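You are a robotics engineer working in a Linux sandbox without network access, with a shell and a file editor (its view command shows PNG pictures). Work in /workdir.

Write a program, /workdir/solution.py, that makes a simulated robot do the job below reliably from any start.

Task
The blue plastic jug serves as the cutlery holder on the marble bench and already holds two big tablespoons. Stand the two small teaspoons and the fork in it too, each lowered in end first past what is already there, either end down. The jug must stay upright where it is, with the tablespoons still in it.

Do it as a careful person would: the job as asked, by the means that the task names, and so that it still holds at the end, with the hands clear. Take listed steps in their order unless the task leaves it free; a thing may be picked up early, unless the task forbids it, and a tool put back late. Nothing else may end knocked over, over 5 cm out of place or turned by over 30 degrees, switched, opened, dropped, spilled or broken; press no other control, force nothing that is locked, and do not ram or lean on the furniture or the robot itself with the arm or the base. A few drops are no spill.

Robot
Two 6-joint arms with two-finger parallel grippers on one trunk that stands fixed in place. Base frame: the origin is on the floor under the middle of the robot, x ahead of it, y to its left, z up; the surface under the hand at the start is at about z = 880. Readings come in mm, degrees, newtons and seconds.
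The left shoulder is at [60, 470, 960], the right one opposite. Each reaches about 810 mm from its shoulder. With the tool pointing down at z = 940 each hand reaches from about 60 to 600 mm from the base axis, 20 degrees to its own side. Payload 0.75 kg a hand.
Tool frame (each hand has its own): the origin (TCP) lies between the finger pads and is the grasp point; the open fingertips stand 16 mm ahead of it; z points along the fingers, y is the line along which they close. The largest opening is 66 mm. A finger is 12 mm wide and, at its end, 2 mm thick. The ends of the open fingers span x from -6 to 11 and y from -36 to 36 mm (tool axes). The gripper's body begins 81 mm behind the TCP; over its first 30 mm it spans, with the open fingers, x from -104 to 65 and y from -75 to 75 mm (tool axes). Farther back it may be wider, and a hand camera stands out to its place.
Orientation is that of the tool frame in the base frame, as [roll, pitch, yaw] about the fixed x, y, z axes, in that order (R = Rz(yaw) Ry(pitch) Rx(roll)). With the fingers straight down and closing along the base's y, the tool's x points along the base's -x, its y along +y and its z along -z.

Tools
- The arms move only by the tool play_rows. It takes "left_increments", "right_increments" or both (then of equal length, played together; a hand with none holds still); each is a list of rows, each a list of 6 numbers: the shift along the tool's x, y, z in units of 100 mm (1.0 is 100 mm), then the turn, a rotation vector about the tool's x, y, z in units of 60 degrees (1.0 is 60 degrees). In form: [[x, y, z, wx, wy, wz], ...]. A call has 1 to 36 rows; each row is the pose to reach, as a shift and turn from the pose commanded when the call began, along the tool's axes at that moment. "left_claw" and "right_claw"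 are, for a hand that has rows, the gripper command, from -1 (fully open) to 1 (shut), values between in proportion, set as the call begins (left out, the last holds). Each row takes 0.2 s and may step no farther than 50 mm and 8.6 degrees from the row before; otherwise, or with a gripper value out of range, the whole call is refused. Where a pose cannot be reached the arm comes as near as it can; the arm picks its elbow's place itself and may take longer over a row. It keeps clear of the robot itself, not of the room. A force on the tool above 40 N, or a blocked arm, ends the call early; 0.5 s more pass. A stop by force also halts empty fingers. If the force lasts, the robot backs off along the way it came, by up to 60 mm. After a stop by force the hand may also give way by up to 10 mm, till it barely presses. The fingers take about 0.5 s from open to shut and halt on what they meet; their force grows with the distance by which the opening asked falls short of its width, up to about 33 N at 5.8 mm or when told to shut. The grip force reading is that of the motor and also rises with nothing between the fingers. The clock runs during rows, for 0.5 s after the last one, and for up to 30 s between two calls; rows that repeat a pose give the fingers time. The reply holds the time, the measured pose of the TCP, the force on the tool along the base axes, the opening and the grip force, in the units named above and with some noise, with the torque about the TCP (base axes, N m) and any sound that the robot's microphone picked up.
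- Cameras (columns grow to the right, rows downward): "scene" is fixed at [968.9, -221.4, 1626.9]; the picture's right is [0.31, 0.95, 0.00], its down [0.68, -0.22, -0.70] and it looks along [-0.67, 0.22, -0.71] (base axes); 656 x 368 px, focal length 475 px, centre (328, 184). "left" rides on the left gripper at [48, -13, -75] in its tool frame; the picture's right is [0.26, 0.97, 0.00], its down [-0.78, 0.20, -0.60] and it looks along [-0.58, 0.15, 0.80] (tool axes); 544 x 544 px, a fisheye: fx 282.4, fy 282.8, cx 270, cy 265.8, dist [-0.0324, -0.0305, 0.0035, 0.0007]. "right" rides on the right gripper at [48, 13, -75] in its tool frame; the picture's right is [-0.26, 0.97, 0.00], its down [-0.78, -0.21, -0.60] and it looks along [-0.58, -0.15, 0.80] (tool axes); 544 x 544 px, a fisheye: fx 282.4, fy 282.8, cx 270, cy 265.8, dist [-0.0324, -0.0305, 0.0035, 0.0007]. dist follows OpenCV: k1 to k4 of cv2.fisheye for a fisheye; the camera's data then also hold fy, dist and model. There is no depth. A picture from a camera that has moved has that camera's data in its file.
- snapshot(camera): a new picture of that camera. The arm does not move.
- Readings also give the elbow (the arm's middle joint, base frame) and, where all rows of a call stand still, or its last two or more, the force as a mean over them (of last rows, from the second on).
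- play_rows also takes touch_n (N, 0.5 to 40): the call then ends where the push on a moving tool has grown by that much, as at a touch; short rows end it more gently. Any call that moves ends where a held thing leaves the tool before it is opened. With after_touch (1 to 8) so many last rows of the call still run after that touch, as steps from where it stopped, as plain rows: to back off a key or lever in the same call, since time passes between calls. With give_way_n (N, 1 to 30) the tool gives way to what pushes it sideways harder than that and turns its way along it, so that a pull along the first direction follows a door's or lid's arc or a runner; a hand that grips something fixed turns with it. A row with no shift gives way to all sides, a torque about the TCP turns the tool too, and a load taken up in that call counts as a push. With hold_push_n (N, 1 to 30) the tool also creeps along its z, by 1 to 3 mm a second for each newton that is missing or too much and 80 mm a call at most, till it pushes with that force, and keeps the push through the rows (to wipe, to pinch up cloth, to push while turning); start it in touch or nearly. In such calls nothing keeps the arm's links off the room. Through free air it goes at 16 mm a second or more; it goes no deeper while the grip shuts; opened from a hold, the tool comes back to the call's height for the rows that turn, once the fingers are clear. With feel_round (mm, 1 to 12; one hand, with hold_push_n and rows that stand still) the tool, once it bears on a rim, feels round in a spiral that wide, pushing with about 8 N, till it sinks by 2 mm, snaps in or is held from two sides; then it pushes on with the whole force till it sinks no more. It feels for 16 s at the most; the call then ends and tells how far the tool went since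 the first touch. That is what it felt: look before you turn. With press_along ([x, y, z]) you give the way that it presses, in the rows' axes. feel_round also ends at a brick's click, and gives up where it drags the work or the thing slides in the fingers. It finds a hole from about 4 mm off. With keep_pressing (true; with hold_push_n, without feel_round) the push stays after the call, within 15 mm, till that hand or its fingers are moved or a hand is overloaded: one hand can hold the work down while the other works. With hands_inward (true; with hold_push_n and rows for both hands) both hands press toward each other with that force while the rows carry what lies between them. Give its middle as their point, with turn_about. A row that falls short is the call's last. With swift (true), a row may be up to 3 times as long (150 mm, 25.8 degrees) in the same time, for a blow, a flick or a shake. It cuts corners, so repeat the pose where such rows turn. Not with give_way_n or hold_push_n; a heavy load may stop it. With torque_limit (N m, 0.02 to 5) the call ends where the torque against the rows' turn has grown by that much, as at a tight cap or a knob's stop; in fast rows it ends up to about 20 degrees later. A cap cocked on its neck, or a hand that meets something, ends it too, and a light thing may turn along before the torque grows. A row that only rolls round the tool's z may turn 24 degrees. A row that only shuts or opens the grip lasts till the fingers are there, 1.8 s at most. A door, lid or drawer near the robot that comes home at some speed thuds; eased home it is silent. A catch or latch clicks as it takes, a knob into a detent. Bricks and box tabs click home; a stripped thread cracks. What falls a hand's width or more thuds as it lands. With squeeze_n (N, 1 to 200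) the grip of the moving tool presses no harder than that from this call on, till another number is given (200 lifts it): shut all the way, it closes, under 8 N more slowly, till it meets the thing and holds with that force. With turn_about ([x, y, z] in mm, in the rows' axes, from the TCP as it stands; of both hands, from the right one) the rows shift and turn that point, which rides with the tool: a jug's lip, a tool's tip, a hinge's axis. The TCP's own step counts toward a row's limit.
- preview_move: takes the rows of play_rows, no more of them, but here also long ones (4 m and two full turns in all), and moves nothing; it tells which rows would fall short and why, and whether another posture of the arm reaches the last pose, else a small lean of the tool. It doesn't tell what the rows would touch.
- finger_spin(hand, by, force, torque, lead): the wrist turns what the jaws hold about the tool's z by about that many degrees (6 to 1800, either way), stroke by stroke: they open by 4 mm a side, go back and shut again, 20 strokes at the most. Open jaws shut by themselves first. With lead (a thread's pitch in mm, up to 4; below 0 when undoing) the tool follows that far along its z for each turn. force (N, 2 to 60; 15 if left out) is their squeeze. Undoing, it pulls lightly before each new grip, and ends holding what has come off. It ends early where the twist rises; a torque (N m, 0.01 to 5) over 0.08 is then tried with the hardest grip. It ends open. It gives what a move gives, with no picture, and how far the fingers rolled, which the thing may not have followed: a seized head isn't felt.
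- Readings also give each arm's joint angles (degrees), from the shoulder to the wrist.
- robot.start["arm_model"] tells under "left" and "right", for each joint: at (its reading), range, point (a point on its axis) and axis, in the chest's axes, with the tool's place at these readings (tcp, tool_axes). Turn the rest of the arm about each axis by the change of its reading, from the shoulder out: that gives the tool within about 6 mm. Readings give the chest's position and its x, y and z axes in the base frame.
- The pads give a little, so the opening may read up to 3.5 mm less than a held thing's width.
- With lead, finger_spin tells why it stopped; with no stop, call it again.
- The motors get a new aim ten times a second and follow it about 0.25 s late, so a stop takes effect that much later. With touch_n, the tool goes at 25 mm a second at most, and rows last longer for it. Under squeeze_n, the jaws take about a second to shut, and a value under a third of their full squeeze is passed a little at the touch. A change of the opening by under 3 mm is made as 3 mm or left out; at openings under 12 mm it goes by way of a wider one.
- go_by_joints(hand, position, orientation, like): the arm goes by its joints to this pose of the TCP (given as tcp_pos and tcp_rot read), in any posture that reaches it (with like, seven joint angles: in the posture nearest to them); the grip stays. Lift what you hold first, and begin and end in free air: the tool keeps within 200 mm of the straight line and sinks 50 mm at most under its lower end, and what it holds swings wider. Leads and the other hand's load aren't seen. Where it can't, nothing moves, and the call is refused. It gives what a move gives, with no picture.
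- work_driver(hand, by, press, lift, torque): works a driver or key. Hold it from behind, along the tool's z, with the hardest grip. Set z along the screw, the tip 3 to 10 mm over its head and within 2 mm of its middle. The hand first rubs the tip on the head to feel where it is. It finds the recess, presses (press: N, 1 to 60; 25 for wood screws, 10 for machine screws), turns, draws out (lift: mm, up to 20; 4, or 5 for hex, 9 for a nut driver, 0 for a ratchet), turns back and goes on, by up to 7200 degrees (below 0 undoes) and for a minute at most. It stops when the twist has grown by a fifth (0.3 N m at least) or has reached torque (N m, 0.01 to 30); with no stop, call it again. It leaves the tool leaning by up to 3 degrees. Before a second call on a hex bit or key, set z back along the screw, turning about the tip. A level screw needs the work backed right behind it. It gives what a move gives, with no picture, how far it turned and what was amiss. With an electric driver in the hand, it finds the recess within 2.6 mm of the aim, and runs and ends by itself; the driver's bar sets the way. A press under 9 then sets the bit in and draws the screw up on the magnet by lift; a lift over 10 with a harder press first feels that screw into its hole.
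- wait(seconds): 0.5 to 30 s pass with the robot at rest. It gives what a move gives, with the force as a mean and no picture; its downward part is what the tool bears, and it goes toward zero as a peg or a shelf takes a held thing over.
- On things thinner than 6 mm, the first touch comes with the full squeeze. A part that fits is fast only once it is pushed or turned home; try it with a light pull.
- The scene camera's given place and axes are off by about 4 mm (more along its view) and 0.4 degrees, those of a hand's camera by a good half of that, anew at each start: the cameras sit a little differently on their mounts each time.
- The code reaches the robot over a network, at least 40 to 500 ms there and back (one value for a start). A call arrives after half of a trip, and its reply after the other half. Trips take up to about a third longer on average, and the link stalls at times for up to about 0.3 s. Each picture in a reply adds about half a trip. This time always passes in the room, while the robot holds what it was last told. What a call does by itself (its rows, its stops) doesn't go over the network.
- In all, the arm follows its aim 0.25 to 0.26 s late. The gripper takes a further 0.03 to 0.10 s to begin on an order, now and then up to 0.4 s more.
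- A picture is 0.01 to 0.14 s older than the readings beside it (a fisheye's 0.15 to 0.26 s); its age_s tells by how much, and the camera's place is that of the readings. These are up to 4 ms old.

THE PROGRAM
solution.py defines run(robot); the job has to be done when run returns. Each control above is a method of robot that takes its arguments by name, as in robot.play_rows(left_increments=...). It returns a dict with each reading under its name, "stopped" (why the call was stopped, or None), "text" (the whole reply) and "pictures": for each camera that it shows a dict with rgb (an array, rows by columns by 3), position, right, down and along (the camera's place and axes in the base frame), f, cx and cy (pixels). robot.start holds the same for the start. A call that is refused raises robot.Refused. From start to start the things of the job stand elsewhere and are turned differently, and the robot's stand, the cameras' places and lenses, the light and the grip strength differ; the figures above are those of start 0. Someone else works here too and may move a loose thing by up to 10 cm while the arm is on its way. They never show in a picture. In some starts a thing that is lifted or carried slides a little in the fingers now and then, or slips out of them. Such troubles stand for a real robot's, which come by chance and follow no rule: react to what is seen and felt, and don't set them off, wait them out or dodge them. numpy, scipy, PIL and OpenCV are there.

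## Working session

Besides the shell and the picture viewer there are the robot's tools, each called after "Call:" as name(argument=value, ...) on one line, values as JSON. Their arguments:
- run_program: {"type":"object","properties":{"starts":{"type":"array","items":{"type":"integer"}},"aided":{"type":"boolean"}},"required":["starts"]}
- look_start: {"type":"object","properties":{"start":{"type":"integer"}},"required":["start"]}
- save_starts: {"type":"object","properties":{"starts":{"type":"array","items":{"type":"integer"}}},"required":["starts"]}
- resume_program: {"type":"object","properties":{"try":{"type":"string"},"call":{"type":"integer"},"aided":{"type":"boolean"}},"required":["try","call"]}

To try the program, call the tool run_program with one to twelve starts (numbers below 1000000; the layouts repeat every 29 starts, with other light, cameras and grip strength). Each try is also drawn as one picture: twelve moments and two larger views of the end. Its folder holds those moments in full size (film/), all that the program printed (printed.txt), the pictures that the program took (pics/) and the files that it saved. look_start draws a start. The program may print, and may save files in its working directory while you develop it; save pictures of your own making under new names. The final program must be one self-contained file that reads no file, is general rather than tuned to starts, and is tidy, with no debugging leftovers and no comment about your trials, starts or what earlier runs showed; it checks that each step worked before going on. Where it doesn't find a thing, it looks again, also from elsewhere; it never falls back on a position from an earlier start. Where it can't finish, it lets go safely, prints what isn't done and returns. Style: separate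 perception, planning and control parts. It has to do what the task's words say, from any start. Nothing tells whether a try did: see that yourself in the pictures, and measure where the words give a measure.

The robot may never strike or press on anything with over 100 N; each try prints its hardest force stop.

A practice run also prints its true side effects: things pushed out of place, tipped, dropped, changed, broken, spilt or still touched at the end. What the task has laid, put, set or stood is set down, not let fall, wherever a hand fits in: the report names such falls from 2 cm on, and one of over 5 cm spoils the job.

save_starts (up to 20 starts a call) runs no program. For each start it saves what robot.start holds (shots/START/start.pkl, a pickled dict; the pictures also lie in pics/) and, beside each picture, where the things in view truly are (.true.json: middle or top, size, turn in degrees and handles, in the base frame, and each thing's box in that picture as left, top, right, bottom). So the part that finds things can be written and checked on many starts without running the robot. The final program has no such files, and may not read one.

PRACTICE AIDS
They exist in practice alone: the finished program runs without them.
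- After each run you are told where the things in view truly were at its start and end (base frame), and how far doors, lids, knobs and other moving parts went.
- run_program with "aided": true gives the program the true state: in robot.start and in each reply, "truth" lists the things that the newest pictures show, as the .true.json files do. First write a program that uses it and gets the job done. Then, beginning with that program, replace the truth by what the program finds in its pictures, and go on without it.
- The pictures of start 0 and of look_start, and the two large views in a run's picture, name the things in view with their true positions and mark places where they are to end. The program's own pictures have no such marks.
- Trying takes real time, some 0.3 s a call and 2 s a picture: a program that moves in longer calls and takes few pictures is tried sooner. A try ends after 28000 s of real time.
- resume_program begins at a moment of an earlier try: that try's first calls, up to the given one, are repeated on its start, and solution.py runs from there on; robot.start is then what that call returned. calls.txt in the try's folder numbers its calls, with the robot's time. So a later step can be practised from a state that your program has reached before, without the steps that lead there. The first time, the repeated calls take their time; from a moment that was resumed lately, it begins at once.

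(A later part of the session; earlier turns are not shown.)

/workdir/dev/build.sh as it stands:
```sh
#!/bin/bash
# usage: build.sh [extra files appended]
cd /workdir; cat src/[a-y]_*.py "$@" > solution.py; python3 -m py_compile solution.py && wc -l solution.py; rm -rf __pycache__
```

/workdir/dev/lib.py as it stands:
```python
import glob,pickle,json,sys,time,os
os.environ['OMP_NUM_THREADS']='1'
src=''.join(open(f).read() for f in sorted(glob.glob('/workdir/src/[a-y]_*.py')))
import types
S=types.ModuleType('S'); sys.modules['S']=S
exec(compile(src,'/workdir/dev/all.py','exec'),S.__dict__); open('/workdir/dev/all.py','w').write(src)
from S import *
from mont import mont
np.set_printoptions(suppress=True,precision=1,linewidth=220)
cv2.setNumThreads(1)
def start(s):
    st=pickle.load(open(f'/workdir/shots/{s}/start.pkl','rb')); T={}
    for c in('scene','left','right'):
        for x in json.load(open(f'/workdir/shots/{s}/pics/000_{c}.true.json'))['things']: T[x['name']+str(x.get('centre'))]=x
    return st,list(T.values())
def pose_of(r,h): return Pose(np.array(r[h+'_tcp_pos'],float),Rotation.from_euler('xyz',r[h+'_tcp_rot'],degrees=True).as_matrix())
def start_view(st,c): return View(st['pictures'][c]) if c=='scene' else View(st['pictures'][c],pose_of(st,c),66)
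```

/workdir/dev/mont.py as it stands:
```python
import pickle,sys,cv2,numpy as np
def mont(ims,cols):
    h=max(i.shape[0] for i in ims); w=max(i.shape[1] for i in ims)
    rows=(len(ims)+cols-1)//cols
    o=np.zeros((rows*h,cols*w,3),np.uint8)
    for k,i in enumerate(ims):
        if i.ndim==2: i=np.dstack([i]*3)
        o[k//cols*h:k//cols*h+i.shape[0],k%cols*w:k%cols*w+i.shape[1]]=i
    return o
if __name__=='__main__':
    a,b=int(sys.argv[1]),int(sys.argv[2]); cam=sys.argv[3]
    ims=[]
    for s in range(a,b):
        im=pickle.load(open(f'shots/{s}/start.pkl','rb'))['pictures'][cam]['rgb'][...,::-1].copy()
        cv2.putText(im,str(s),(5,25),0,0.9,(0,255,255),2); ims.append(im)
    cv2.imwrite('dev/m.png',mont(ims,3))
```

```bash
cd /workdir; cat dev/t_plan.py dev/t_sides.py; cat dev/dbg.py
```

```text
from lib import *
def setup(s):
    st,T=start(s); v=start_view(st,'scene'); room=Room(); foot=find_jug(v); room.jug=Jug(foot)
    J=[x for x in T if x['name']=='measuring jug']
    if not J: return None
    y=J[0]['yaw']; d=wrap(SECTORS-y); room.jug.set_sectors((d>-4)&(d<30),abs(d)<4)
    room.pieces=[Piece(TEASPOON if t['name']=='teaspoon' else FORK,np.r_[t['centre'][:2],884],t['yaw']+90) for t in T if t['name'] in('teaspoon','fork')]
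    room.pieces.sort(key=lambda p:p.shape.length)
    room.take_in(v)
    # stand-in for hand views
    X=room.grid.points; cl=[t for t in T if t['name'] in('tea glass','arak glass','coffee cup')]
    if cl: room.votes[(X[...,0]<cl[0]['centre'][0]-65)&(X[...,0]>room.front_edge)]=1
    room.update_clutter()
    B={h:Body(Kinematics(st,h),np.array([48,13*(1 if h=='right' else -1),-75.])) for h in('left','right')}
    return room,B,y
if __name__=='__main__':
  for s in range(int(sys.argv[1]),int(sys.argv[2])):
    r=setup(s)
    if not r: continue
    room,B,y=r; out=f'{s:2d} e{room.front_edge:.0f}'; t0=time.time()
    for p in list(room.pieces):
        m=plan_move(B,room,p,[],Counter()); out+=' | '+p.shape.name[0]
        if m and m.spot:
            out+=f' R({m.hand[0]}{m.cost:.1f})'; room.pieces[[q is p for q in room.pieces].index(True)]=p=m.spot; m=plan_move(B,room,p,[p],Counter())
        if not m or m.spot: out+=' NONE'; continue
        h=m.grasp.hold(); pl=plan_placing(B[m.hand],room,h); b=replace(B[m.hand],opening=19)
        q=b.kinematics.solve(pl.pose(h,room.jug.foot,0))
        out+=f' {m.hand[0]}{m.grasp.lean:.0f} c{m.cost:.1f}/{pl.cost:.1f} s{wrap(pl.side-y):4.0f} r{np.hypot(*pl.foot[:2]):.0f}+{45*np.linalg.norm(pl.slope):.0f}{"D" if pl.foot[2]>5 else ""} w{np.linalg.norm(pl.swing):.0f} l{np.degrees(np.arccos(abs((pl.axes@h.axes)[2,0]))):.0f} g{b.clearance(q,room.things_distance):.0f} E{b.kinematics.solve(pl.pose(h,room.jug.foot,CHECKED_HEIGHTS))[:,2].min():.0f}'
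        room.jug.add(pl.resting(p.shape,pl.side)); room.pieces=[q for q in room.pieces if q is not p]
    print(out,f'{time.time()-t0:.0f}s',flush=True)
from t_plan import *
import S
def side_table(room,B,shape):
    res={}
    orig=S.full_costs
    for hand,body in B.items():
        for g in end_grasps(shape):
            rec={}
            def fc(costs,check):
                total=np.full(len(costs),np.inf); idx=np.flatnonzero(np.isfinite(costs))
                for k in range(0,len(idx),200): total[idx[k:k+200]]=costs[idx[k:k+200]]+check(idx[k:k+200])
                rec['t']=total; return total
            S.full_costs=fc; po=S.placing_options
            def po2(*a): rec['o']=po(*a); return rec['o']
            S.placing_options=po2
            plan_placing(body,room,g.hold()); S.full_costs=orig; S.placing_options=po
            o=rec['o']
            for s in np.unique(o.side):
                c=rec['t'][o.side==s].min()-room.jug.side_costs(shape,np.array([s]),22)[0]
                if c<res.get(s,(np.inf,))[0]: res[s]=(c,hand[0],room.jug.side_costs(shape,np.array([s]),22)[0])
    return res
if __name__=='__main__':
  for s in map(int,sys.argv[1:]):
    room,B,y=setup(s); print('L',s,'jug',room.jug.foot[:2],'stems',wrap(y-4),wrap(y+30))
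    t=side_table(room,B,TEASPOON); print('  ',' '.join(f'{wrap(k):.0f}:{v[1]}{v[0]:.1f}+{v[2]:.1f}' for k,v in sorted(t.items(),key=lambda kv:wrap(kv[0])) if v[0]<25))


# ---- development wrappers (never part of the final file) ----
import pickle, time, traceback
np.set_printoptions(suppress=True, precision=1, linewidth=220)
_L=[]; _F=open('trace.txt','w'); _T={'truth':None,'t':0}
def _p(*a):
    print(f"[{_T['t']:5.0f}]",*a,file=_F,flush=True)
class _Robot:
    def __init__(s,r): s.r=r; s.start=r.start; s.Refused=r.Refused; s.n=0
    def __getattr__(s,k):
        def f(**kw):
            o=getattr(s.r,k)(**kw); s.n+=1; _T['t']=o.get('time_s',_T['t'])
            if o.get('truth') is not None: _T['truth']=o['truth']
            x=[(a,o[a]) for a in o if 'sound' in a or 'heard' in a or 'micro' in a]
            if x or o.get('stopped'): _p('  call',s.n,k,'STOP',str(o.get('stopped'))[:90],x)
            if k=='snapshot':
                c=kw['camera']; a=_J.arms.get(c)
                _L.append(dict(n=s.n,cam=c,pic=o['pictures'][c],pose=(a.pose.position,a.pose.axes) if a else None,width=a.width if a else None,q=a.joints if a else None,truth=o.get('truth'),tag=traceback.extract_stack()[-3].name))
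            return o
        return f
def _near(p):
    T=[t for t in _T['truth'] or [] if t['name'] in('teaspoon','fork')]
    return min(T,key=lambda t:np.linalg.norm(np.array(t['centre'])-p),default=None)
def _wrap(owner,name,show):
    g=globals(); f=g[name] if owner is None else getattr(owner,name)
    def w(*a,**k):
        t=time.process_time(); r=f(*a,**k); m=show(r,*a,**k)
        if m is not None: _p(name,m,f'({time.process_time()-t:.1f}s)' if time.process_time()-t>2 else '')
        return r
    if owner is None: g[name]=w
    else: setattr(owner,name,w)
_ps=lambda p:f'{p.shape.name[0]}({p.centre[0]:.0f},{p.centre[1]:.0f},{wrap(p.heading):.0f}){p.score:.2f}'
_wrap(None,'find_pieces',lambda r,*a:f'#{len(_L)-1} '+' '.join(map(_ps,r[:4])))
_wrap(None,'track_piece',lambda r,*a:('mid ' if len(a)>3 else '')+f'#{len(_L)-1} {r[0]:.2f} {r[1] and r[1].state}')
_wrap(None,'fit_rim',lambda r,v,near,reach:f'#{len(_L)-1} {r and (r.centre,r.centre-near,r.twist)}')
_wrap(None,'plan_move',lambda r,*a,**k:r and f'{r.hand} c{r.cost:.1f} from{r.grasp.from_end:.0f} lean{r.grasp.lean} spin{r.grasp.spin} roll{r.grasp.roll} '+(_ps(r.spot) if r.spot else ''))
_wrap(Jug,'set_sectors',lambda r,s,a,b:None if a.all() else f'stems {SECTORS[a].astype(int).tolist()[::2]} handle {SECTORS[b]}')
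def _held(arm,tag):
    h=arm.body.hold
    if _T['truth'] is None or h is None: return
    if traceback.extract_stack()[-3].name=='lay_down': return
    if traceback.extract_stack()[-3].name=='lower_into_jug' and arm.pose.place(h.foot[None])[0,2]-884>16: return
    _J.robot.snapshot(camera=arm.hand); _L[-1]['tag']=tag; _L[-1]['grasp']=(h.shape.name,h.grasp.from_end,h.grasp.lean,h.grasp.spin,h.grasp.roll)
    c=arm.pose.place(h.at([h.shape.solid_length/2]))[0]; d=arm.pose.axes@h.axes[:,0]; t=_near(c)
    A=arm.pose.axes@h.axes; J=[x['top'] for x in _T['truth'] if x['name']=='jug']
    _p(f'   held #{len(_L)-1} w',arm.width,'model',c,'true-model',t and np.array(t['centre'])-c,t and f"dyaw{wrap(t['yaw']-heading_of(-A[:,1])):.0f} dtilt{t['tilt']-np.degrees(np.arccos(A[2,2])):.0f} {t['foot_top_z']}",'jug',J and J[0][:2])
def _grip(r,arm,opening,rows=4):
    return f'{arm.hand} {opening} -> {arm.width} F{arm.reading[arm.hand+"_gripper_force"]} at {arm.pose.position} {arm.reading[arm.hand+"_ft_force"]} q{arm.joints.round()}' if rows>4 else None
_wrap(Arm,'grip',_grip)
_wrap(None,'new_side',lambda r,*a:f'{r}')
_td=Arm.touch_down; _pl=Arm._play; _S=[]; _R=[]
def _play(arm,aims):
    _pl(arm,aims); r=arm.reading; h=arm.hand
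    _R.append(dict(t=_T['t'],who=[f.name for f in traceback.extract_stack()[-7:-1]],aim=arm.aim.copy(),q=arm.joints,p=arm.pose.position,F=r[h+'_ft_force'],T=r[h+'_wrist_torque'],h=h,lag=arm.lag.copy(),pa=arm.kinematics.pose(arm.aim).position))
    _S.append((arm.pose.position.copy(),arm.reading[arm.hand+'_ft_force'][2]))
Arm._play=_play
def _touch(arm,pose,*a,**k):
    _S[:]=[(arm.pose.position.copy(),arm.reading[arm.hand+'_ft_force'][2])]
    try: _td(arm,pose,*a,**k)
    finally:
        z=np.array([p[2] for p,_ in _S])-pose.position[2]
        _p('touch_down err',arm.pose.position-pose.position,f'from {_S[0][0]-pose.position}')
        _p('  steps',' '.join(f'{a:.1f}' for a in -np.diff(z)),'| F',' '.join(f'{f:.0f}' for _,f in _S))
Arm.touch_down=_touch
_wrap(None,'find_pivot',lambda r,*a:f'#{len(_L)-1} {r}')
_oa=OutlineFit.add
def _add(s,view,im,*a):
    r=_oa(s,view,im,*a)
    if traceback.extract_stack()[-2].name=='lower_into_jug': _p(f'  rim #{len(_L)-1}',s.centre,s.twist,f'{np.nansum(r):.0f}/{np.isfinite(r).sum()}')
    return r
OutlineFit.add=_add
_ch=Arm.check_hold
def _check(arm): _held(arm,'check'); _ch(arm)
Arm.check_hold=_check
_rs=Placing.resting
def _rest(s,sh,side): _p('placed',s.foot,'side',side,'swing',s.swing,f'c{s.cost:.1f} drift{45*np.linalg.norm(s.slope):.0f}{"D" if s.foot[2]>5 else ""}'); return _rs(s,sh,side)
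Placing.resting=_rest
_print=print
def print(*a,**k):
    _print(*a,**k) if k else _print(str(a[0])[:110])
    if 'file' not in k: _p('PRINT',str(a[0])[:60])
def run(robot):
    global _J
    _J=Job(_Robot(robot))
    try: _J.work()
    finally:
        _J.finish()
        _p('calls',_J.robot.n); pickle.dump(_L,open('log.pkl','wb')); pickle.dump(_R,open('steps.pkl','wb'))

def _injug():
    T=_T['truth'] or []; J=[x['top'] for x in T if x['name']=='jug']
    if not J: return
    for t in T:
        d=np.array(t.get('centre',[0,0,0]))-J[0]
        if t['name'] in('teaspoon','fork','tablespoon') and np.hypot(*d[:2])<110:
            _p('   in jug',t['name'],f"r{np.hypot(*d[:2]):.0f} side{heading_of(d)%360:.0f} z{t['centre'][2]:.0f} {t['foot_top_z']} tilt{t['tilt']}")
_wrap(Job,'look_into_jug',lambda r,s:_injug())

_wd=Arm.withdraw
def _tabs(arm,tag):
    if _T['truth'] is None: return
    _J.robot.snapshot(camera=arm.hand); _L[-1]['tag']=tag
    _p('   tabs',tag,f'#{len(_L)-1}',[(t['name'][:3],[round(x) for x in t.get('centre') or t.get('top')]) for t in _T['truth'] if t['name'] in('tablespoon','jug')])
def _withdraw(arm): _tabs(arm,'opened'); _wd(arm); _tabs(arm,'withdrawn')
Arm.withdraw=_withdraw
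```

```bash
cd /workdir; dev/build.sh dev/dbg.py; cd dev; timeout 560 python3 t_plan.py 0 3
```

```text
1911 solution.py
 0 e287 | t l37 c9.1/9.1 s  98 r21+4 w16 l8 g2 E49 | t l48 c17.8/17.8 s 158 r21+6D w16 l8 g1 E41 | f R(r16.7) l37 c12.7/12.7 s  88 r26+0 w16 l7 g5 E55 2s
 1 e356 | t l48 c8.8/8.7 s 167 r21+6D w16 l8 g5 E46 | t R(l8.9) l48 c5.5/5.5 s 107 r21+8 w16 l7 g5 E51 | f l48 c10.7/10.3 s-163 r22+0 w16 l6 g8 E42 2s
 2 e269 | t R(l10.2) l48 c7.0/7.0 s -90 r21+8 w16 l7 g-1 E45 | t R(l12.0) l48 c8.0/8.0 s-160 r18+0D w16 l11 g6 E56 | f R(r10.1) l48 c6.4/6.4 s 150 r17+0 w16 l10 g1 E59 6s
```

Call:
run_program(starts=[176], aided=true)

```text
start 176: the program ran to its end; ended at 425 s after 272 calls; force stops 0; side effects: none; picture: runs/041_start176/film.png
truly, at the start (base frame, mm): teaspoon middle [336.0, 291.0, 883.0], turned -121.0 degrees; teaspoon middle [520.0, 314.0, 883.0], turned -155.0 degrees; fork middle [352.0, -281.0, 884.0], turned 141.0 degrees; tablespoon middle [452.0, 110.0, 971.0], turned 91.0 degrees; tablespoon middle [445.0, 95.0, 964.0], turned 22.0 degrees; measuring jug middle [458.0, 94.0, 945.0], turned 100.0 degrees; coffee cup middle [577.0, 180.0, 906.0], turned 90.0 degrees; dough ball middle [670.0, 325.0, 909.0], turned 90.0 degrees; arak glass middle [577.0, 80.0, 921.0], turned 90.0 degrees; dough ball middle [670.0, 400.0, 909.0], turned 90.0 degrees; tea glass middle [577.0, 0.0, 924.0], turned 90.0 degrees; dough board middle [670.0, 400.0, 886.0], turned -90.0 degrees; dough ball middle [670.0, 475.0, 909.0], turned 90.0 degrees; clay dish middle [597.0, -138.0, 899.0], turned 90.0 degrees; coffee bean beaker middle [770.0, 199.0, 923.0], turned -90.0 degrees
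truly, at the end (base frame, mm): teaspoon middle [492.0, 51.0, 944.0], turned 72.0 degrees; jug top [465.0, 71.0, 884.0], turned 102.0 degrees; teaspoon middle [459.0, 37.0, 945.0], turned -4.0 degrees; fork middle [504.0, 97.0, 979.0], turned 118.0 degrees; pomegranate half middle [623.0, -515.0, 916.0], turned 90.0 degrees; lemon half middle [623.0, -420.0, 911.0], turned 90.0 degrees; orange half middle [623.0, -325.0, 915.0], turned 90.0 degrees
truly, parts that move: dough press ram slides from 0 (shut) to 86 (open) mm: -0 at the start, -0 to -0 on the way, -0 at the end; left bowl cupboard door turns from 0 (shut) to 100 (open) degrees: 0 at the start, 0 to 0 on the way, 0 at the end
A teaspoon stands in the jug.
A teaspoon stands in the jug.
A fork stands in the jug.
All three are in the jug.
```

```bash
cd /workdir; python3 dev/t_lean.py 041; python3 dev/t_tb.py 041
```

```text
041_start176 t r21+0 s260 p4 dt-1 z0 c(r34 s262) -> t(r34 s262 z945)
     t r21+0 s340 p2 dt1 z143  -> t(r35 s340 z945) t(r34 s262 z945)
     f r26+0 s40 p0 dt3 z0 c(r47 s35) -> t(r34 s323 z944) t(r35 s260 z945) f(r47 s34 z979)
041 176 L 2 r21 s 156 c 7.3 m 1 | r21 s-124 c 4.6 m 0 | r26 s -64 c 7.1 m 2 | tot 2
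```

Call:
run_program(starts=[175,178,185,187,188,197,199,174], aided=true)

```text
start 175: the program ran to its end; ended at 376 s after 244 calls; force stops 0; side effects: none; picture: runs/042_start175/film.png
truly, at the start (base frame, mm): teaspoon middle [385.0, 326.0, 883.0], turned -170.0 degrees; teaspoon middle [495.0, 314.0, 883.0], turned -18.0 degrees; fork middle [448.0, -110.0, 884.0], turned -108.0 degrees; tablespoon middle [474.0, 43.0, 971.0], turned -146.0 degrees; measuring jug middle [484.0, 56.0, 945.0], turned -137.0 degrees; tablespoon middle [490.0, 46.0, 964.0], turned 145.0 degrees; tea glass middle [631.0, 0.0, 924.0], turned 90.0 degrees; coffee cup middle [631.0, 180.0, 906.0], turned 90.0 degrees; arak glass middle [631.0, 80.0, 921.0], turned 90.0 degrees; dough ball middle [720.0, 325.0, 909.0], turned 90.0 degrees; dough ball middle [720.0, 400.0, 909.0], turned 90.0 degrees; clay dish middle [651.0, -138.0, 899.0], turned 90.0 degrees; dough board middle [720.0, 400.0, 886.0], turned -90.0 degrees; dough ball middle [720.0, 475.0, 909.0], turned 90.0 degrees
truly, at the end (base frame, mm): teaspoon middle [490.0, 84.0, 931.0], turned 98.0 degrees; jug top [503.0, 76.0, 884.0], turned -134.0 degrees; teaspoon middle [507.0, 49.0, 940.0], turned 50.0 degrees; fork middle [548.0, 83.0, 979.0], turned 86.0 degrees
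truly, parts that move: left bowl cupboard door turns from 0 (shut) to 100 (open) degrees: 0 at the start, 0 to 0 on the way, 0 at the end
A teaspoon stands in the jug.
A teaspoon stands in the jug.
A fork stands in the jug.
All three are in the jug.

start 178: the program ran to its end; ended at 538 s after 307 calls; force stops 0; side effects: none; picture: runs/042_start178/film.png
truly, at the start (base frame, mm): teaspoon middle [272.0, 302.0, 883.0], turned -19.0 degrees; jug top [367.0, 45.0, 884.0], turned -112.0 degrees; teaspoon middle [469.0, 250.0, 883.0], turned 13.0 degrees; fork middle [342.0, -265.0, 884.0], turned -113.0 degrees; tablespoon middle [355.0, 6.0, 971.0], turned -121.0 degrees; measuring jug middle [358.0, 22.0, 945.0], turned -112.0 degrees; tablespoon middle [368.0, 15.0, 964.0], turned 170.0 degrees; dough ball middle [620.0, 350.0, 909.0], turned 90.0 degrees; dough ball middle [620.0, 275.0, 909.0], turned 90.0 degrees; tea glass middle [510.0, -50.0, 924.0], turned 90.0 degrees; dough ball middle [620.0, 425.0, 909.0], turned 90.0 degrees; dough board middle [620.0, 350.0, 886.0], turned -90.0 degrees; arak glass middle [510.0, 30.0, 921.0], turned 90.0 degrees; coffee cup middle [510.0, 130.0, 906.0], turned 90.0 degrees; clay dish middle [530.0, -188.0, 899.0], turned 90.0 degrees; garlic clove middle [551.0, 597.0, 886.0], turned 154.0 degrees
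truly, at the end (base frame, mm): teaspoon middle [402.0, 37.0, 945.0], turned 81.0 degrees; jug top [366.0, 46.0, 884.0], turned -111.0 degrees; fork middle [349.0, 79.0, 979.0], turned -174.0 degrees; lemon half middle [573.0, -470.0, 911.0], turned 90.0 degrees; dough cloth middle [369.0, 742.0, 883.0], its own corners [[278.0, 821.0, 881.0], [278.0, 814.0, 883.0], [283.0, 814.0, 884.0], [289.0, 818.0, 886.0]], 27% lying open; pomegranate half middle [573.0, -565.0, 916.0], turned 90.0 degrees; orange half middle [573.0, -375.0, 915.0], turned 90.0 degrees; garlic clove middle [551.0, 597.0, 886.0], turned 154.0 degrees; garlic clove middle [552.0, 648.0, 886.0], turned 122.0 degrees; dough ball middle [620.0, 425.0, 909.0], turned 90.0 degrees; fruit board middle [620.0, -470.0, 888.0], turned -90.0 degrees; dough ball middle [620.0, 350.0, 909.0], turned 90.0 degrees; wooden pestle middle [623.0, 606.0, 899.0], turned -166.0 degrees
truly, parts that move: left bowl cupboard door turns from 0 (shut) to 100 (open) degrees: 0 at the start, 0 to 0 on the way, 0 at the end; dough press ram slides from 0 (shut) to 86 (open) mm: -0 at the start, -0 to -0 on the way, -0 at the end
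A teaspoon stands in the jug.
A teaspoon stands in the jug.
A fork stands in the jug.
All three are in the jug.

start 185: the program ran to its end; ended at 457 s after 320 calls; force stops 0; side effects: none; picture: runs/042_start185/film.png
truly, at the start (base frame, mm): teaspoon middle [312.0, 170.0, 883.0], turned -1.0 degrees; teaspoon middle [526.0, 313.0, 883.0], turned 49.0 degrees; fork middle [524.0, -221.0, 884.0], turned -1.0 degrees; measuring jug middle [445.0, 59.0, 945.0], turned -118.0 degrees; tablespoon middle [440.0, 43.0, 971.0], turned -128.0 degrees; tablespoon middle [455.0, 50.0, 964.0], turned 163.0 degrees; coffee cup middle [610.0, 180.0, 906.0], turned 90.0 degrees; arak glass middle [610.0, 80.0, 921.0], turned 90.0 degrees; tea glass middle [610.0, 0.0, 924.0], turned 90.0 degrees; dough ball middle [670.0, 325.0, 909.0], turned 90.0 degrees; clay dish middle [630.0, -138.0, 899.0], turned 90.0 degrees; dough ball middle [670.0, 400.0, 909.0], turned 90.0 degrees; dough board middle [670.0, 400.0, 886.0], turned -90.0 degrees; dough ball middle [670.0, 475.0, 909.0], turned 90.0 degrees
truly, at the end (base frame, mm): teaspoon middle [462.0, 119.0, 944.0], turned 123.0 degrees; jug top [457.0, 83.0, 884.0], turned -117.0 degrees; teaspoon middle [466.0, 54.0, 942.0], turned 52.0 degrees; fork middle [501.0, 91.0, 979.0], turned 98.0 degrees; pomegranate half middle [623.0, -515.0, 916.0], turned 90.0 degrees; lemon half middle [623.0, -420.0, 911.0], turned 90.0 degrees
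truly, parts that move: left bowl cupboard door turns from 0 (shut) to 100 (open) degrees: 0 at the start, 0 to 0 on the way, 0 at the end
A teaspoon stands in the jug.
A teaspoon stands in the jug.
A fork stands in the jug.
All three are in the jug.

start 187: the program ran to its end; ended at 416 s after 274 calls; force stops 0; side effects: bench spoon was pushed out of place; picture: runs/042_start187/film.png
truly, at the start (base frame, mm): teaspoon middle [319.0, 316.0, 883.0], turned -16.0 degrees; teaspoon middle [374.0, 206.0, 883.0], turned -100.0 degrees; fork middle [384.0, -261.0, 884.0], turned -67.0 degrees; measuring jug middle [433.0, 73.0, 945.0], turned -105.0 degrees; tablespoon middle [444.0, 67.0, 964.0], turned 177.0 degrees; tablespoon middle [432.0, 57.0, 971.0], turned -114.0 degrees; coffee cup middle [640.0, 183.0, 906.0], turned 90.0 degrees; arak glass middle [640.0, 83.0, 921.0], turned 90.0 degrees; dough ball middle [670.0, 275.0, 909.0], turned 90.0 degrees; dough ball middle [670.0, 350.0, 909.0], turned 90.0 degrees; tea glass middle [640.0, 3.0, 924.0], turned 90.0 degrees; dough board middle [670.0, 350.0, 886.0], turned -90.0 degrees; dough ball middle [670.0, 425.0, 909.0], turned 90.0 degrees; clay dish middle [660.0, -135.0, 899.0], turned 90.0 degrees
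truly, at the end (base frame, mm): teaspoon middle [447.0, 118.0, 936.0], turned 80.0 degrees; jug top [439.0, 97.0, 884.0], turned -105.0 degrees; teaspoon middle [424.0, 122.0, 942.0], turned 135.0 degrees; fork middle [475.0, 88.0, 975.0], turned 77.0 degrees; lemon half middle [623.0, -470.0, 911.0], turned 90.0 degrees; pomegranate half middle [623.0, -565.0, 916.0], turned 90.0 degrees; orange half middle [623.0, -375.0, 915.0], turned 90.0 degrees
truly, parts that move: left bowl cupboard door turns from 0 (shut) to 100 (open) degrees: 0 at the start, 0 to 0 on the way, 0 at the end
A teaspoon stands in the jug.
A teaspoon stands in the jug.
A fork stands in the jug.
All three are in the jug.

start 188: the program ran to its end; ended at 441 s after 280 calls; force stops 0; side effects: none; picture: runs/042_start188/film.png
truly, at the start (base frame, mm): teaspoon middle [417.0, 223.0, 883.0], turned -29.0 degrees; jug top [449.0, -32.0, 884.0], turned -179.0 degrees; teaspoon middle [514.0, 193.0, 883.0], turned 161.0 degrees; fork middle [451.0, -264.0, 884.0], turned 162.0 degrees; dough cloth middle [369.0, 742.0, 883.0], its own corners [[278.0, 821.0, 881.0], [278.0, 814.0, 883.0], [283.0, 814.0, 884.0], [289.0, 818.0, 886.0]], 27% lying open; tablespoon middle [408.0, -36.0, 971.0], turned 171.0 degrees; tablespoon middle [422.0, -44.0, 964.0], turned 102.0 degrees; measuring jug middle [424.0, -32.0, 945.0], turned -179.0 degrees; sponge middle [370.0, 930.0, 896.0]; garlic clove middle [549.0, 692.0, 886.0], turned 89.0 degrees; garlic clove middle [552.0, 648.0, 886.0], turned 122.0 degrees; garlic clove middle [551.0, 597.0, 886.0], turned 154.0 degrees; lettuce heart middle [596.0, 842.0, 898.0], turned 106.0 degrees; wooden pestle middle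 [623.0, 606.0, 899.0], turned -166.0 degrees; tea glass middle [632.0, -50.0, 924.0], turned 90.0 degrees; lettuce heart middle [598.0, 959.0, 900.0], turned 88.0 degrees
truly, at the end (base frame, mm): teaspoon middle [451.0, -70.0, 945.0], turned 9.0 degrees; jug top [449.0, -32.0, 884.0], turned -179.0 degrees; teaspoon middle [447.0, 4.0, 945.0], turned -178.0 degrees; fork middle [488.0, -12.0, 979.0], turned 126.0 degrees; lemon half middle [573.0, -470.0, 911.0], turned 90.0 degrees; pomegranate half middle [573.0, -565.0, 916.0], turned 90.0 degrees; orange half middle [573.0, -375.0, 915.0], turned 90.0 degrees; dough cloth middle [369.0, 742.0, 883.0], its own corners [[278.0, 821.0, 881.0], [278.0, 814.0, 883.0], [283.0, 814.0, 884.0], [289.0, 818.0, 886.0]], 27% lying open; garlic clove middle [551.0, 597.0, 886.0], turned 154.0 degrees; garlic clove middle [552.0, 648.0, 886.0], turned 122.0 degrees; dough ball middle [620.0, 425.0, 909.0], turned 90.0 degrees; fruit board middle [620.0, -470.0, 888.0], turned -90.0 degrees; dough ball middle [620.0, 350.0, 909.0], turned 90.0 degrees; garlic clove middle [549.0, 692.0, 886.0], turned 89.0 degrees; wooden pestle middle [623.0, 606.0, 899.0], turned -166.0 degrees
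A teaspoon stands in the jug.
A teaspoon stands in the jug.
A fork stands in the jug.
All three are in the jug.

start 197: the program ran to its end; ended at 435 s after 309 calls; force stops 0; side effects: none; picture: runs/042_start197/film.png
truly, at the start (base frame, mm): teaspoon middle [393.0, 289.0, 883.0], turned -9.0 degrees; teaspoon middle [462.0, 163.0, 883.0], turned 90.0 degrees; fork middle [543.0, -182.0, 884.0], turned 22.0 degrees; tablespoon middle [428.0, 26.0, 964.0], turned 39.0 degrees; measuring jug middle [440.0, 29.0, 945.0], turned 117.0 degrees; tablespoon middle [430.0, 42.0, 971.0], turned 108.0 degrees; coffee cup middle [690.0, 159.0, 906.0], turned 90.0 degrees; dough ball middle [720.0, 275.0, 909.0], turned 90.0 degrees; dough ball middle [720.0, 350.0, 909.0], turned 90.0 degrees; arak glass middle [690.0, 59.0, 921.0], turned 90.0 degrees; tea glass middle [690.0, -21.0, 924.0], turned 90.0 degrees
truly, at the end (base frame, mm): teaspoon middle [449.0, -21.0, 943.0], turned 36.0 degrees; jug top [460.0, 8.0, 884.0], turned 122.0 degrees; teaspoon middle [495.0, 9.0, 945.0], turned 81.0 degrees; fork middle [488.0, 43.0, 979.0], turned 137.0 degrees
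truly, parts that move: left bowl cupboard door turns from 0 (shut) to 100 (open) degrees: 0 at the start, 0 to 0 on the way, 0 at the end
A teaspoon stands in the jug.
A teaspoon stands in the jug.
A fork stands in the jug.
All three are in the jug.

start 199: the program ran to its end; ended at 541 s after 300 calls; force stops 0; side effects: none; picture: runs/042_start199/film.png
truly, at the start (base frame, mm): teaspoon middle [283.0, 165.0, 883.0], turned 152.0 degrees; teaspoon middle [479.0, 147.0, 883.0], turned 88.0 degrees; fork middle [362.0, -196.0, 884.0], turned -53.0 degrees; tablespoon middle [448.0, 21.0, 971.0], turned 166.0 degrees; tablespoon middle [461.0, 11.0, 964.0], turned 97.0 degrees; measuring jug middle [465.0, 22.0, 945.0], turned 175.0 degrees; tea glass middle [613.0, -50.0, 924.0], turned 90.0 degrees; arak glass middle [613.0, 30.0, 921.0], turned 90.0 degrees; coffee cup middle [613.0, 130.0, 906.0], turned 90.0 degrees; clay dish middle [633.0, -188.0, 899.0], turned 90.0 degrees; dough ball middle [620.0, 275.0, 909.0], turned 90.0 degrees
truly, at the end (base frame, mm): teaspoon middle [520.0, 32.0, 943.0], turned 59.0 degrees; jug top [491.0, 19.0, 884.0], turned 173.0 degrees; teaspoon middle [504.0, -18.0, 945.0], turned 13.0 degrees; fork middle [508.0, 58.0, 978.0], turned 158.0 degrees; lemon half middle [573.0, -470.0, 911.0], turned 90.0 degrees; pomegranate half middle [573.0, -565.0, 916.0], turned 90.0 degrees; orange half middle [573.0, -375.0, 915.0], turned 90.0 degrees; dough cloth middle [368.0, 742.0, 883.0], its own corners [[278.0, 821.0, 881.0], [278.0, 814.0, 883.0], [283.0, 815.0, 884.0], [289.0, 818.0, 886.0]], 27% lying open; garlic clove middle [551.0, 597.0, 886.0], turned 154.0 degrees; dough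 ball middle [620.0, 425.0, 909.0], turned 90.0 degrees; garlic clove middle [552.0, 648.0, 886.0], turned 122.0 degrees; fruit board middle [620.0, -470.0, 888.0], turned -90.0 degrees; dough ball middle [620.0, 350.0, 909.0], turned 90.0 degrees
truly, parts that move: dough press ram slides from 0 (shut) to 86 (open) mm: -0 at the start, -0 to -0 on the way, -0 at the end
A teaspoon stands in the jug.
A teaspoon stands in the jug.
A fork stands in the jug.
All three are in the jug.

start 174: the program ran to its end; ended at 371 s after 246 calls; force stops 0; side effects: none; picture: runs/042_start174/film.png
truly, at the start (base frame, mm): teaspoon middle [385.0, 223.0, 883.0], turned -17.0 degrees; teaspoon middle [501.0, 239.0, 883.0], turned -164.0 degrees; fork middle [479.0, -293.0, 884.0], turned -13.0 degrees; measuring jug middle [530.0, 74.0, 945.0], turned -88.0 degrees; tablespoon middle [533.0, 58.0, 971.0], turned -98.0 degrees; tablespoon middle [542.0, 72.0, 964.0], turned -167.0 degrees; coffee cup middle [680.0, 180.0, 906.0], turned 90.0 degrees; arak glass middle [680.0, 80.0, 921.0], turned 90.0 degrees; dough ball middle [670.0, 325.0, 909.0], turned 90.0 degrees; tea glass middle [680.0, 0.0, 924.0], turned 90.0 degrees
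truly, at the end (base frame, mm): teaspoon middle [562.0, 101.0, 940.0], turned 74.0 degrees; jug top [531.0, 103.0, 884.0], turned -90.0 degrees; teaspoon middle [519.0, 109.0, 928.0], turned 119.0 degrees; fork middle [563.0, 109.0, 980.0], turned 76.0 degrees; pomegranate half middle [623.0, -515.0, 916.0], turned 90.0 degrees; lemon half middle [623.0, -420.0, 911.0], turned 90.0 degrees; orange half middle [623.0, -325.0, 915.0], turned 90.0 degrees
truly, parts that move: dough press ram slides from 0 (shut) to 86 (open) mm: -0 at the start, -0 to -0 on the way, -0 at the end
A teaspoon stands in the jug.
A teaspoon stands in the jug.
A fork stands in the jug.
All three are in the jug.
```

```bash
cd /workdir; python3 dev/t_lean.py 042; python3 dev/t_tb.py 042; grep -n "tabs\|in jug\|placed" runs/042_start187/trace.txt | cut -c1-170
```

```text
042_start174 t r21+8 s40 p4 dt-2 z1 c(r35 s43) -> t(r2 s180 z926)
     t r21+8 s350 p9 dt-1 z1  -> t(r36 s341 z945) t(r4 s153 z926)
     f r26+0 s10 p0 dt-6 z12 c(r42 s8) -> t(r31 s356 z940) t(r13 s153 z928) f(r33 s11 z980)
042_start175 t r18+0D s40 p0 dt4 z11 c(r38 s41) -> t(r37 s38 z945)
     t r21+8 s330 p0 dt3 z0 c(r33 s335) -> t(r33 s67 z943) t(r38 s333 z945)
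     f r26+0 s10 p0 dt3 z5 c(r43 s8) -> t(r15 s148 z931) t(r27 s278 z940) f(r46 s9 z979)
042_start178 t r18+0 s50 p2 dt2 z-1  -> t(r34 s47 z945)
     t r21+4 s350 p2 dt-0 z-1 c(r36 s350) -> t(r38 s346 z945) t(r26 s111 z940)
     f r22+0 s120 p0 dt1 z1 c(r41 s126) -> t(r37 s346 z945) t(r34 s97 z941) f(r37 s117 z979)
042_start185 t r21+4 s350 p0 dt-0 z0 c(r35 s347) -> t(r38 s342 z945)
     t r21+6D s60 p0 dt2 z4 c(r38 s61) -> t(r36 s82 z944) t(r28 s297 z940)
     f r22+0 s20 p0 dt5 z6  -> t(r36 s82 z944) t(r30 s287 z942) f(r45 s10 z979)
042_start187 t r21+4 s0 p0 dt-1 z0  -> t(r36 s3 z945)
     t r18+0 s60 p0 dt-0 z-1  -> t(r37 s8 z945) t(r33 s57 z945)
     f r26+0 s340 p0 dt-9 z-1  -> t(r22 s69 z936) t(r29 s121 z942) f(r37 s346 z975)
042_start188 t r21+6D s280 p-3 dt4 z6 c(r33 s272) -> t(r38 s273 z945)
     t r21+8 s90 p0 dt0 z0 c(r32 s94) -> t(r37 s273 z945) t(r36 s93 z945)
     f r22+0 s10 p0 dt2 z5 c(r41 s13) -> t(r38 s273 z945) t(r36 s93 z945) f(r44 s27 z979)
042_start197 t r21+6D s270 p9 dt-4 z9  -> t(r35 s268 z945)
     t r21+6D s10 p7 dt4 z151  -> t(r30 s247 z943) t(r35 s0 z945)
     f r26+0 s50 p0 dt1 z2 c(r44 s49) -> t(r31 s249 z943) t(r35 s2 z945) f(r45 s51 z979)
042_start199 t r18+0D s10 p3 dt2 z12  -> t(r33 s14 z944)
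     t r21+8 s280 p-2 dt6 z0  -> t(r32 s24 z943) t(r39 s288 z946)
     f r22+0 s70 p0 dt1 z-1 c(r36 s67) -> t(r32 s24 z943) t(r39 s289 z945) f(r43 s66 z978)
042 174 L 0 r21 s 124 c10.3 m 4 | r21 s  74 c16.5 m 2 | r26 s  94 c12.7 m 6 | tot 9
042 175 L 1 r18 s 173 c11.4 m 2 | r21 s 103 c 4.8 m 3 | r26 s 143 c10.0 m 1 | tot 5
042 178 L 4 r18 s 157 c 6.2 m 1 | r21 s  97 c 5.4 m 2 | r22 s-133 c 4.4 m 4 | tot 4
042 185 L11 r21 s 105 c 4.7 m 3 | r21 s 175 c 8.0 m 4 | r22 s 135 c 8.7 m 0 | tot 5
042 187 L13 r21 s 100 c 4.3 m 4 | r18 s 160 c 8.2 m 1 | r26 s  80 c 9.7 m11 | tot 14
042 188 L14 r21 s  94 c10.7 m 4 | r21 s -96 c 5.0 m 0 | r22 s-176 c 1.9 m 0 | tot 4
042 197 L23 r21 s 149 c13.1 m 1 | r21 s-111 c14.6 m 2 | r26 s -71 c 7.4 m 1 | tot 3
042 199 L25 r18 s-169 c 8.9 m 1 | r21 s 101 c 6.7 m 6 | r22 s-109 c 7.9 m 1 | tot 4
4:[   22]    in jug tablespoon r30 side279 z964 [884.0, 1045.0] tilt117
5:[   22]    in jug tablespoon r41 side260 z971 [880.0, 1061.0] tilt95
36:[  156] placed [21.  0.  4.] side 0.0 swing [-11.  -11.6   0. ] c4.3 drift4
38:[  156]    tabs opened #18 [('jug', [439, 97, 884]), ('tab', [442, 71, 964]), ('tab', [432, 57, 971])]
39:[  159]    tabs withdrawn #19 [('jug', [439, 97, 884]), ('tab', [442, 71, 964]), ('tab', [432, 57, 971])]
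42:[  164]    in jug teaspoon r36 side3 z945 [884.0, 1007.0] tilt78
43:[  164]    in jug tablespoon r41 side260 z971 [880.0, 1061.0] tilt95
44:[  164]    in jug tablespoon r26 side277 z964 [880.0, 1048.0] tilt113
66:[  246] placed [ 9.  15.6  4. ] side 60.0 swing [-11.  -11.6   0. ] c8.2 drift0
68:[  246]    tabs opened #33 [('jug', [439, 97, 884]), ('tab', [442, 70, 964]), ('tab', [432, 56, 971])]
69:[  249]    tabs withdrawn #34 [('jug', [439, 97, 884]), ('tab', [442, 70, 964]), ('tab', [432, 56, 971])]
72:[  254]    in jug teaspoon r37 side8 z945 [883.0, 1008.0] tilt80
73:[  254]    in jug teaspoon r33 side57 z945 [883.0, 1006.0] tilt76
74:[  254]    in jug tablespoon r42 side260 z971 [880.0, 1061.0] tilt95
75:[  254]    in jug tablespoon r27 side276 z964 [879.0, 1049.0] tilt112
108:[  398] placed [24.4 -8.9  4. ] side 340.0 swing [0. 0. 0.] c9.7 drift0
110:[  398]    tabs opened #52 [('jug', [439, 97, 884]), ('tab', [432, 76, 962]), ('tab', [430, 57, 971])]
111:[  401]    tabs withdrawn #53 [('jug', [439, 97, 884]), ('tab', [432, 76, 962]), ('tab', [430, 57, 971])]
114:[  405]    in jug teaspoon r22 side69 z936 [879.0, 992.0] tilt119
115:[  405]    in jug teaspoon r29 side121 z942 [880.0, 1005.0] tilt100
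116:[  405]    in jug fork r37 side346 z975 [883.0, 1067.0] tilt71
117:[  405]    in jug tablespoon r22 side252 z962 [877.0, 1046.0] tilt110
118:[  405]    in jug tablespoon r41 side257 z971 [880.0, 1061.0] tilt93
```

```bash
cd /workdir; sed -n 76,120p runs/042_start187/trace.txt | cut -c1-230; cat dev/show.py
```

```text
[  254] new_side 57.0 
[  254] PRINT A teaspoon stands in the jug.
[  266] find_pieces #36 f(382,-255,18)0.68 f(302,-228,-93)0.23 t(290,-343,-96)0.19 t(286,-440,-96)0.15 (2.8s)
[  266] plan_move right c15.0 from73 lean0 spin0 roll0 f(380,-140,-60)0.00 
[  272] track_piece #37 0.83 [ 379.5 -265.4  878.1   18.2   -3.1    1.1    0. ] 
[  275] track_piece mid #38 0.74 [ 386.5 -260.1  881.2   21.5   -1.5   -2.     3.8] 
[  289] touch_down err [ 0.4 -0.7  3.5] from [ 0.7 -0.3 13.5]
[  289]   steps 2.1 2.0 2.3 2.4 1.1 0.1 -0.0 -0.0 | F 7 5 6 6 7 10 15 20 14
[  292] grip right 0.0 -> 7.4 F33.1 at [ 370.3 -270.6  896.6] [2.9, -0.9, 10.9] q[ 32.  10. 110.   2.  61.  13.] 
[  294]    held #39 w 7.4 model [ 384.5 -259.9  924.4] true-model [-2.5  0.9 -0.4] dyaw5 dtilt-2 [920.0, 928.0] jug [439.0, 97.0]
[  313] touch_down err [0.8 0.9 1.1] from [ 1.1  0.2 14.4]
[  313]   steps 3.5 0.5 1.5 1.9 1.6 2.7 1.3 0.2 0.1 -0.0 | F 6 5 6 6 6 6 7 7 10 15 12
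[  314] grip right 22.0 -> 21.8 F0.0 at [ 373.2 -121.7  897.2] [5.4, 4.0, 10.8] q[ 48.  26.  85.  -0.  69. 108.] 
[  320] find_pieces #40 f(381,-131,-60)0.82 t(455,-209,21)0.28 t(375,-283,-117)0.19 f(293,-203,84)0.18 (2.7s)
[  320] plan_move left c10.9 from68 lean37.0 spin0.0 roll0.0  
[  334] track_piece #41 0.83 [ 384.9 -129.9  878.   302.6   -1.3    0.    -0. ] 
[  336] track_piece mid #42 0.81 [ 381.3 -132.4  877.3  301.8   -2.1    1.5   -0.7] 
[  352] touch_down err [-0.9 -0.   1.4] from [-0.8  0.5 13. ]
[  352]   steps 2.1 2.1 1.8 3.3 1.1 1.1 -0.0 -0.0 0.1 | F 6 6 7 6 6 5 9 9 10 8
[  354] grip left 0.0 -> 7.6 F32.6 at [ 365.7 -107.5  894. ] [2.2, -4.2, 6.7] q[ 64.  43.  63. -10.  38.  11.] 
[  356]    held #43 w 7.6 model [ 380.  -129.4  895. ] true-model [-2.  -1.6  5. ] dyaw3 dtilt-2 [894.0, 907.0] jug []
[  365] fit_rim #44 (array([ 448.7,  100.8, 1006.8]), array([ 1.2, -1.1, -3.2]), array([-0.2, -0.6,  0. ])) 
[  369]    held #45 w 7.6 model [ 486.    90.9 1130.8] true-model [-4.  -0.9  1.2] dyaw1 dtilt0 [1036.0, 1229.0] jug []
[  369] find_pivot #46 0 
[  369]   rim #47 [ 446.2  103.2 1000.7] [-0.5 -0.4  0. ] 13/26
[  373]   rim #48 [ 443.4  104.2 1002.1] [-0.3  0.6 -0. ] 12/19
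[  375]   rim #49 [ 441.7  102.9 1002.6] [-0.8  1.2  0. ] 8/15
[  377]   rim #50 [ 441.8  105.4 1005.3] [-0.3  1.5  0. ] 4/12
[  394] touch_down err [ 0.1 -1.5 -0. ] from [ 0.3 -2.7 27.9]
[  394]   steps 0.4 5.0 4.1 2.6 2.3 1.7 2.0 2.0 3.3 2.4 1.1 0.7 0.2 0.1 | F 9 10 7 8 6 7 7 6 7 6 7 6 6 9 3
[  396]    held #51 w 7.6 model [482.   91.1 972.8] true-model [-8.  -0.1  3.2] dyaw2 dtilt-9 [883.0, 1069.0] jug []
[  398] grip left 22.0 -> 21.6 F0.0 at [ 471.7   94.4 1000.5] [-5.7, 8.1, -0.6] q[  50.   17.   89.  -34.   40. -131.] 
[  398] placed [24.4 -8.9  4. ] side 340.0 swing [0. 0. 0.] c9.7 drift0
[  398] set_sectors stems [252, 258, 264, 270, 276] handle [252.] 
[  398]    tabs opened #52 [('jug', [439, 97, 884]), ('tab', [432, 76, 962]), ('tab', [430, 57, 971])]
[  401]    tabs withdrawn #53 [('jug', [439, 97, 884]), ('tab', [432, 76, 962]), ('tab', [430, 57, 971])]
[  405] fit_rim #54 (array([ 446.2,  101.7, 1004.1]), array([-1.3, -0.1, -5.9]), array([ 0.5, -0.5, -0. ])) 
[  405] set_sectors stems [249, 255, 261, 267] handle [252.] 
[  405]    in jug teaspoon r22 side69 z936 [879.0, 992.0] tilt119
[  405]    in jug teaspoon r29 side121 z942 [880.0, 1005.0] tilt100
[  405]    in jug fork r37 side346 z975 [883.0, 1067.0] tilt71
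[  405]    in jug tablespoon r22 side252 z962 [877.0, 1046.0] tilt110
[  405]    in jug tablespoon r41 side257 z971 [880.0, 1061.0] tilt93
[  405] new_side 342.0 
[  405] PRINT A fork stands in the jug.
import pickle,sys,cv2,numpy as np,glob
sys.path.insert(0,'/workdir/dev')
from mont import mont
ims=[]; crop=False
for a in sys.argv[1:]:
    if a=='crop': crop=True; continue
    if '_' in a: name=a; log=pickle.load(open(f'/workdir/runs/{a}/log.pkl','rb')); continue
    l=log[int(a)]; im=l['pic']['rgb'][...,::-1].copy()
    if im.shape[1]>544: im=cv2.resize(im,None,fx=400/656,fy=400/656,interpolation=cv2.INTER_AREA)
    elif crop: im=cv2.resize(im[0:300,122:422],(400,400),interpolation=cv2.INTER_CUBIC)
    else: im=cv2.resize(im,(400,400),interpolation=cv2.INTER_AREA)
    cv2.putText(im,f"{name[4:]} #{a} {l.get('tag','')}",(5,18),0,.5,(0,255,255),1); ims.append(im)
cv2.imwrite('/workdir/dev/m.png',mont(ims,min(4,len(ims))))
```

```bash
cd /workdir; python3 dev/show.py 042_start187 35 47 48 49 50 51 52 54
```

```text
(no output)
```

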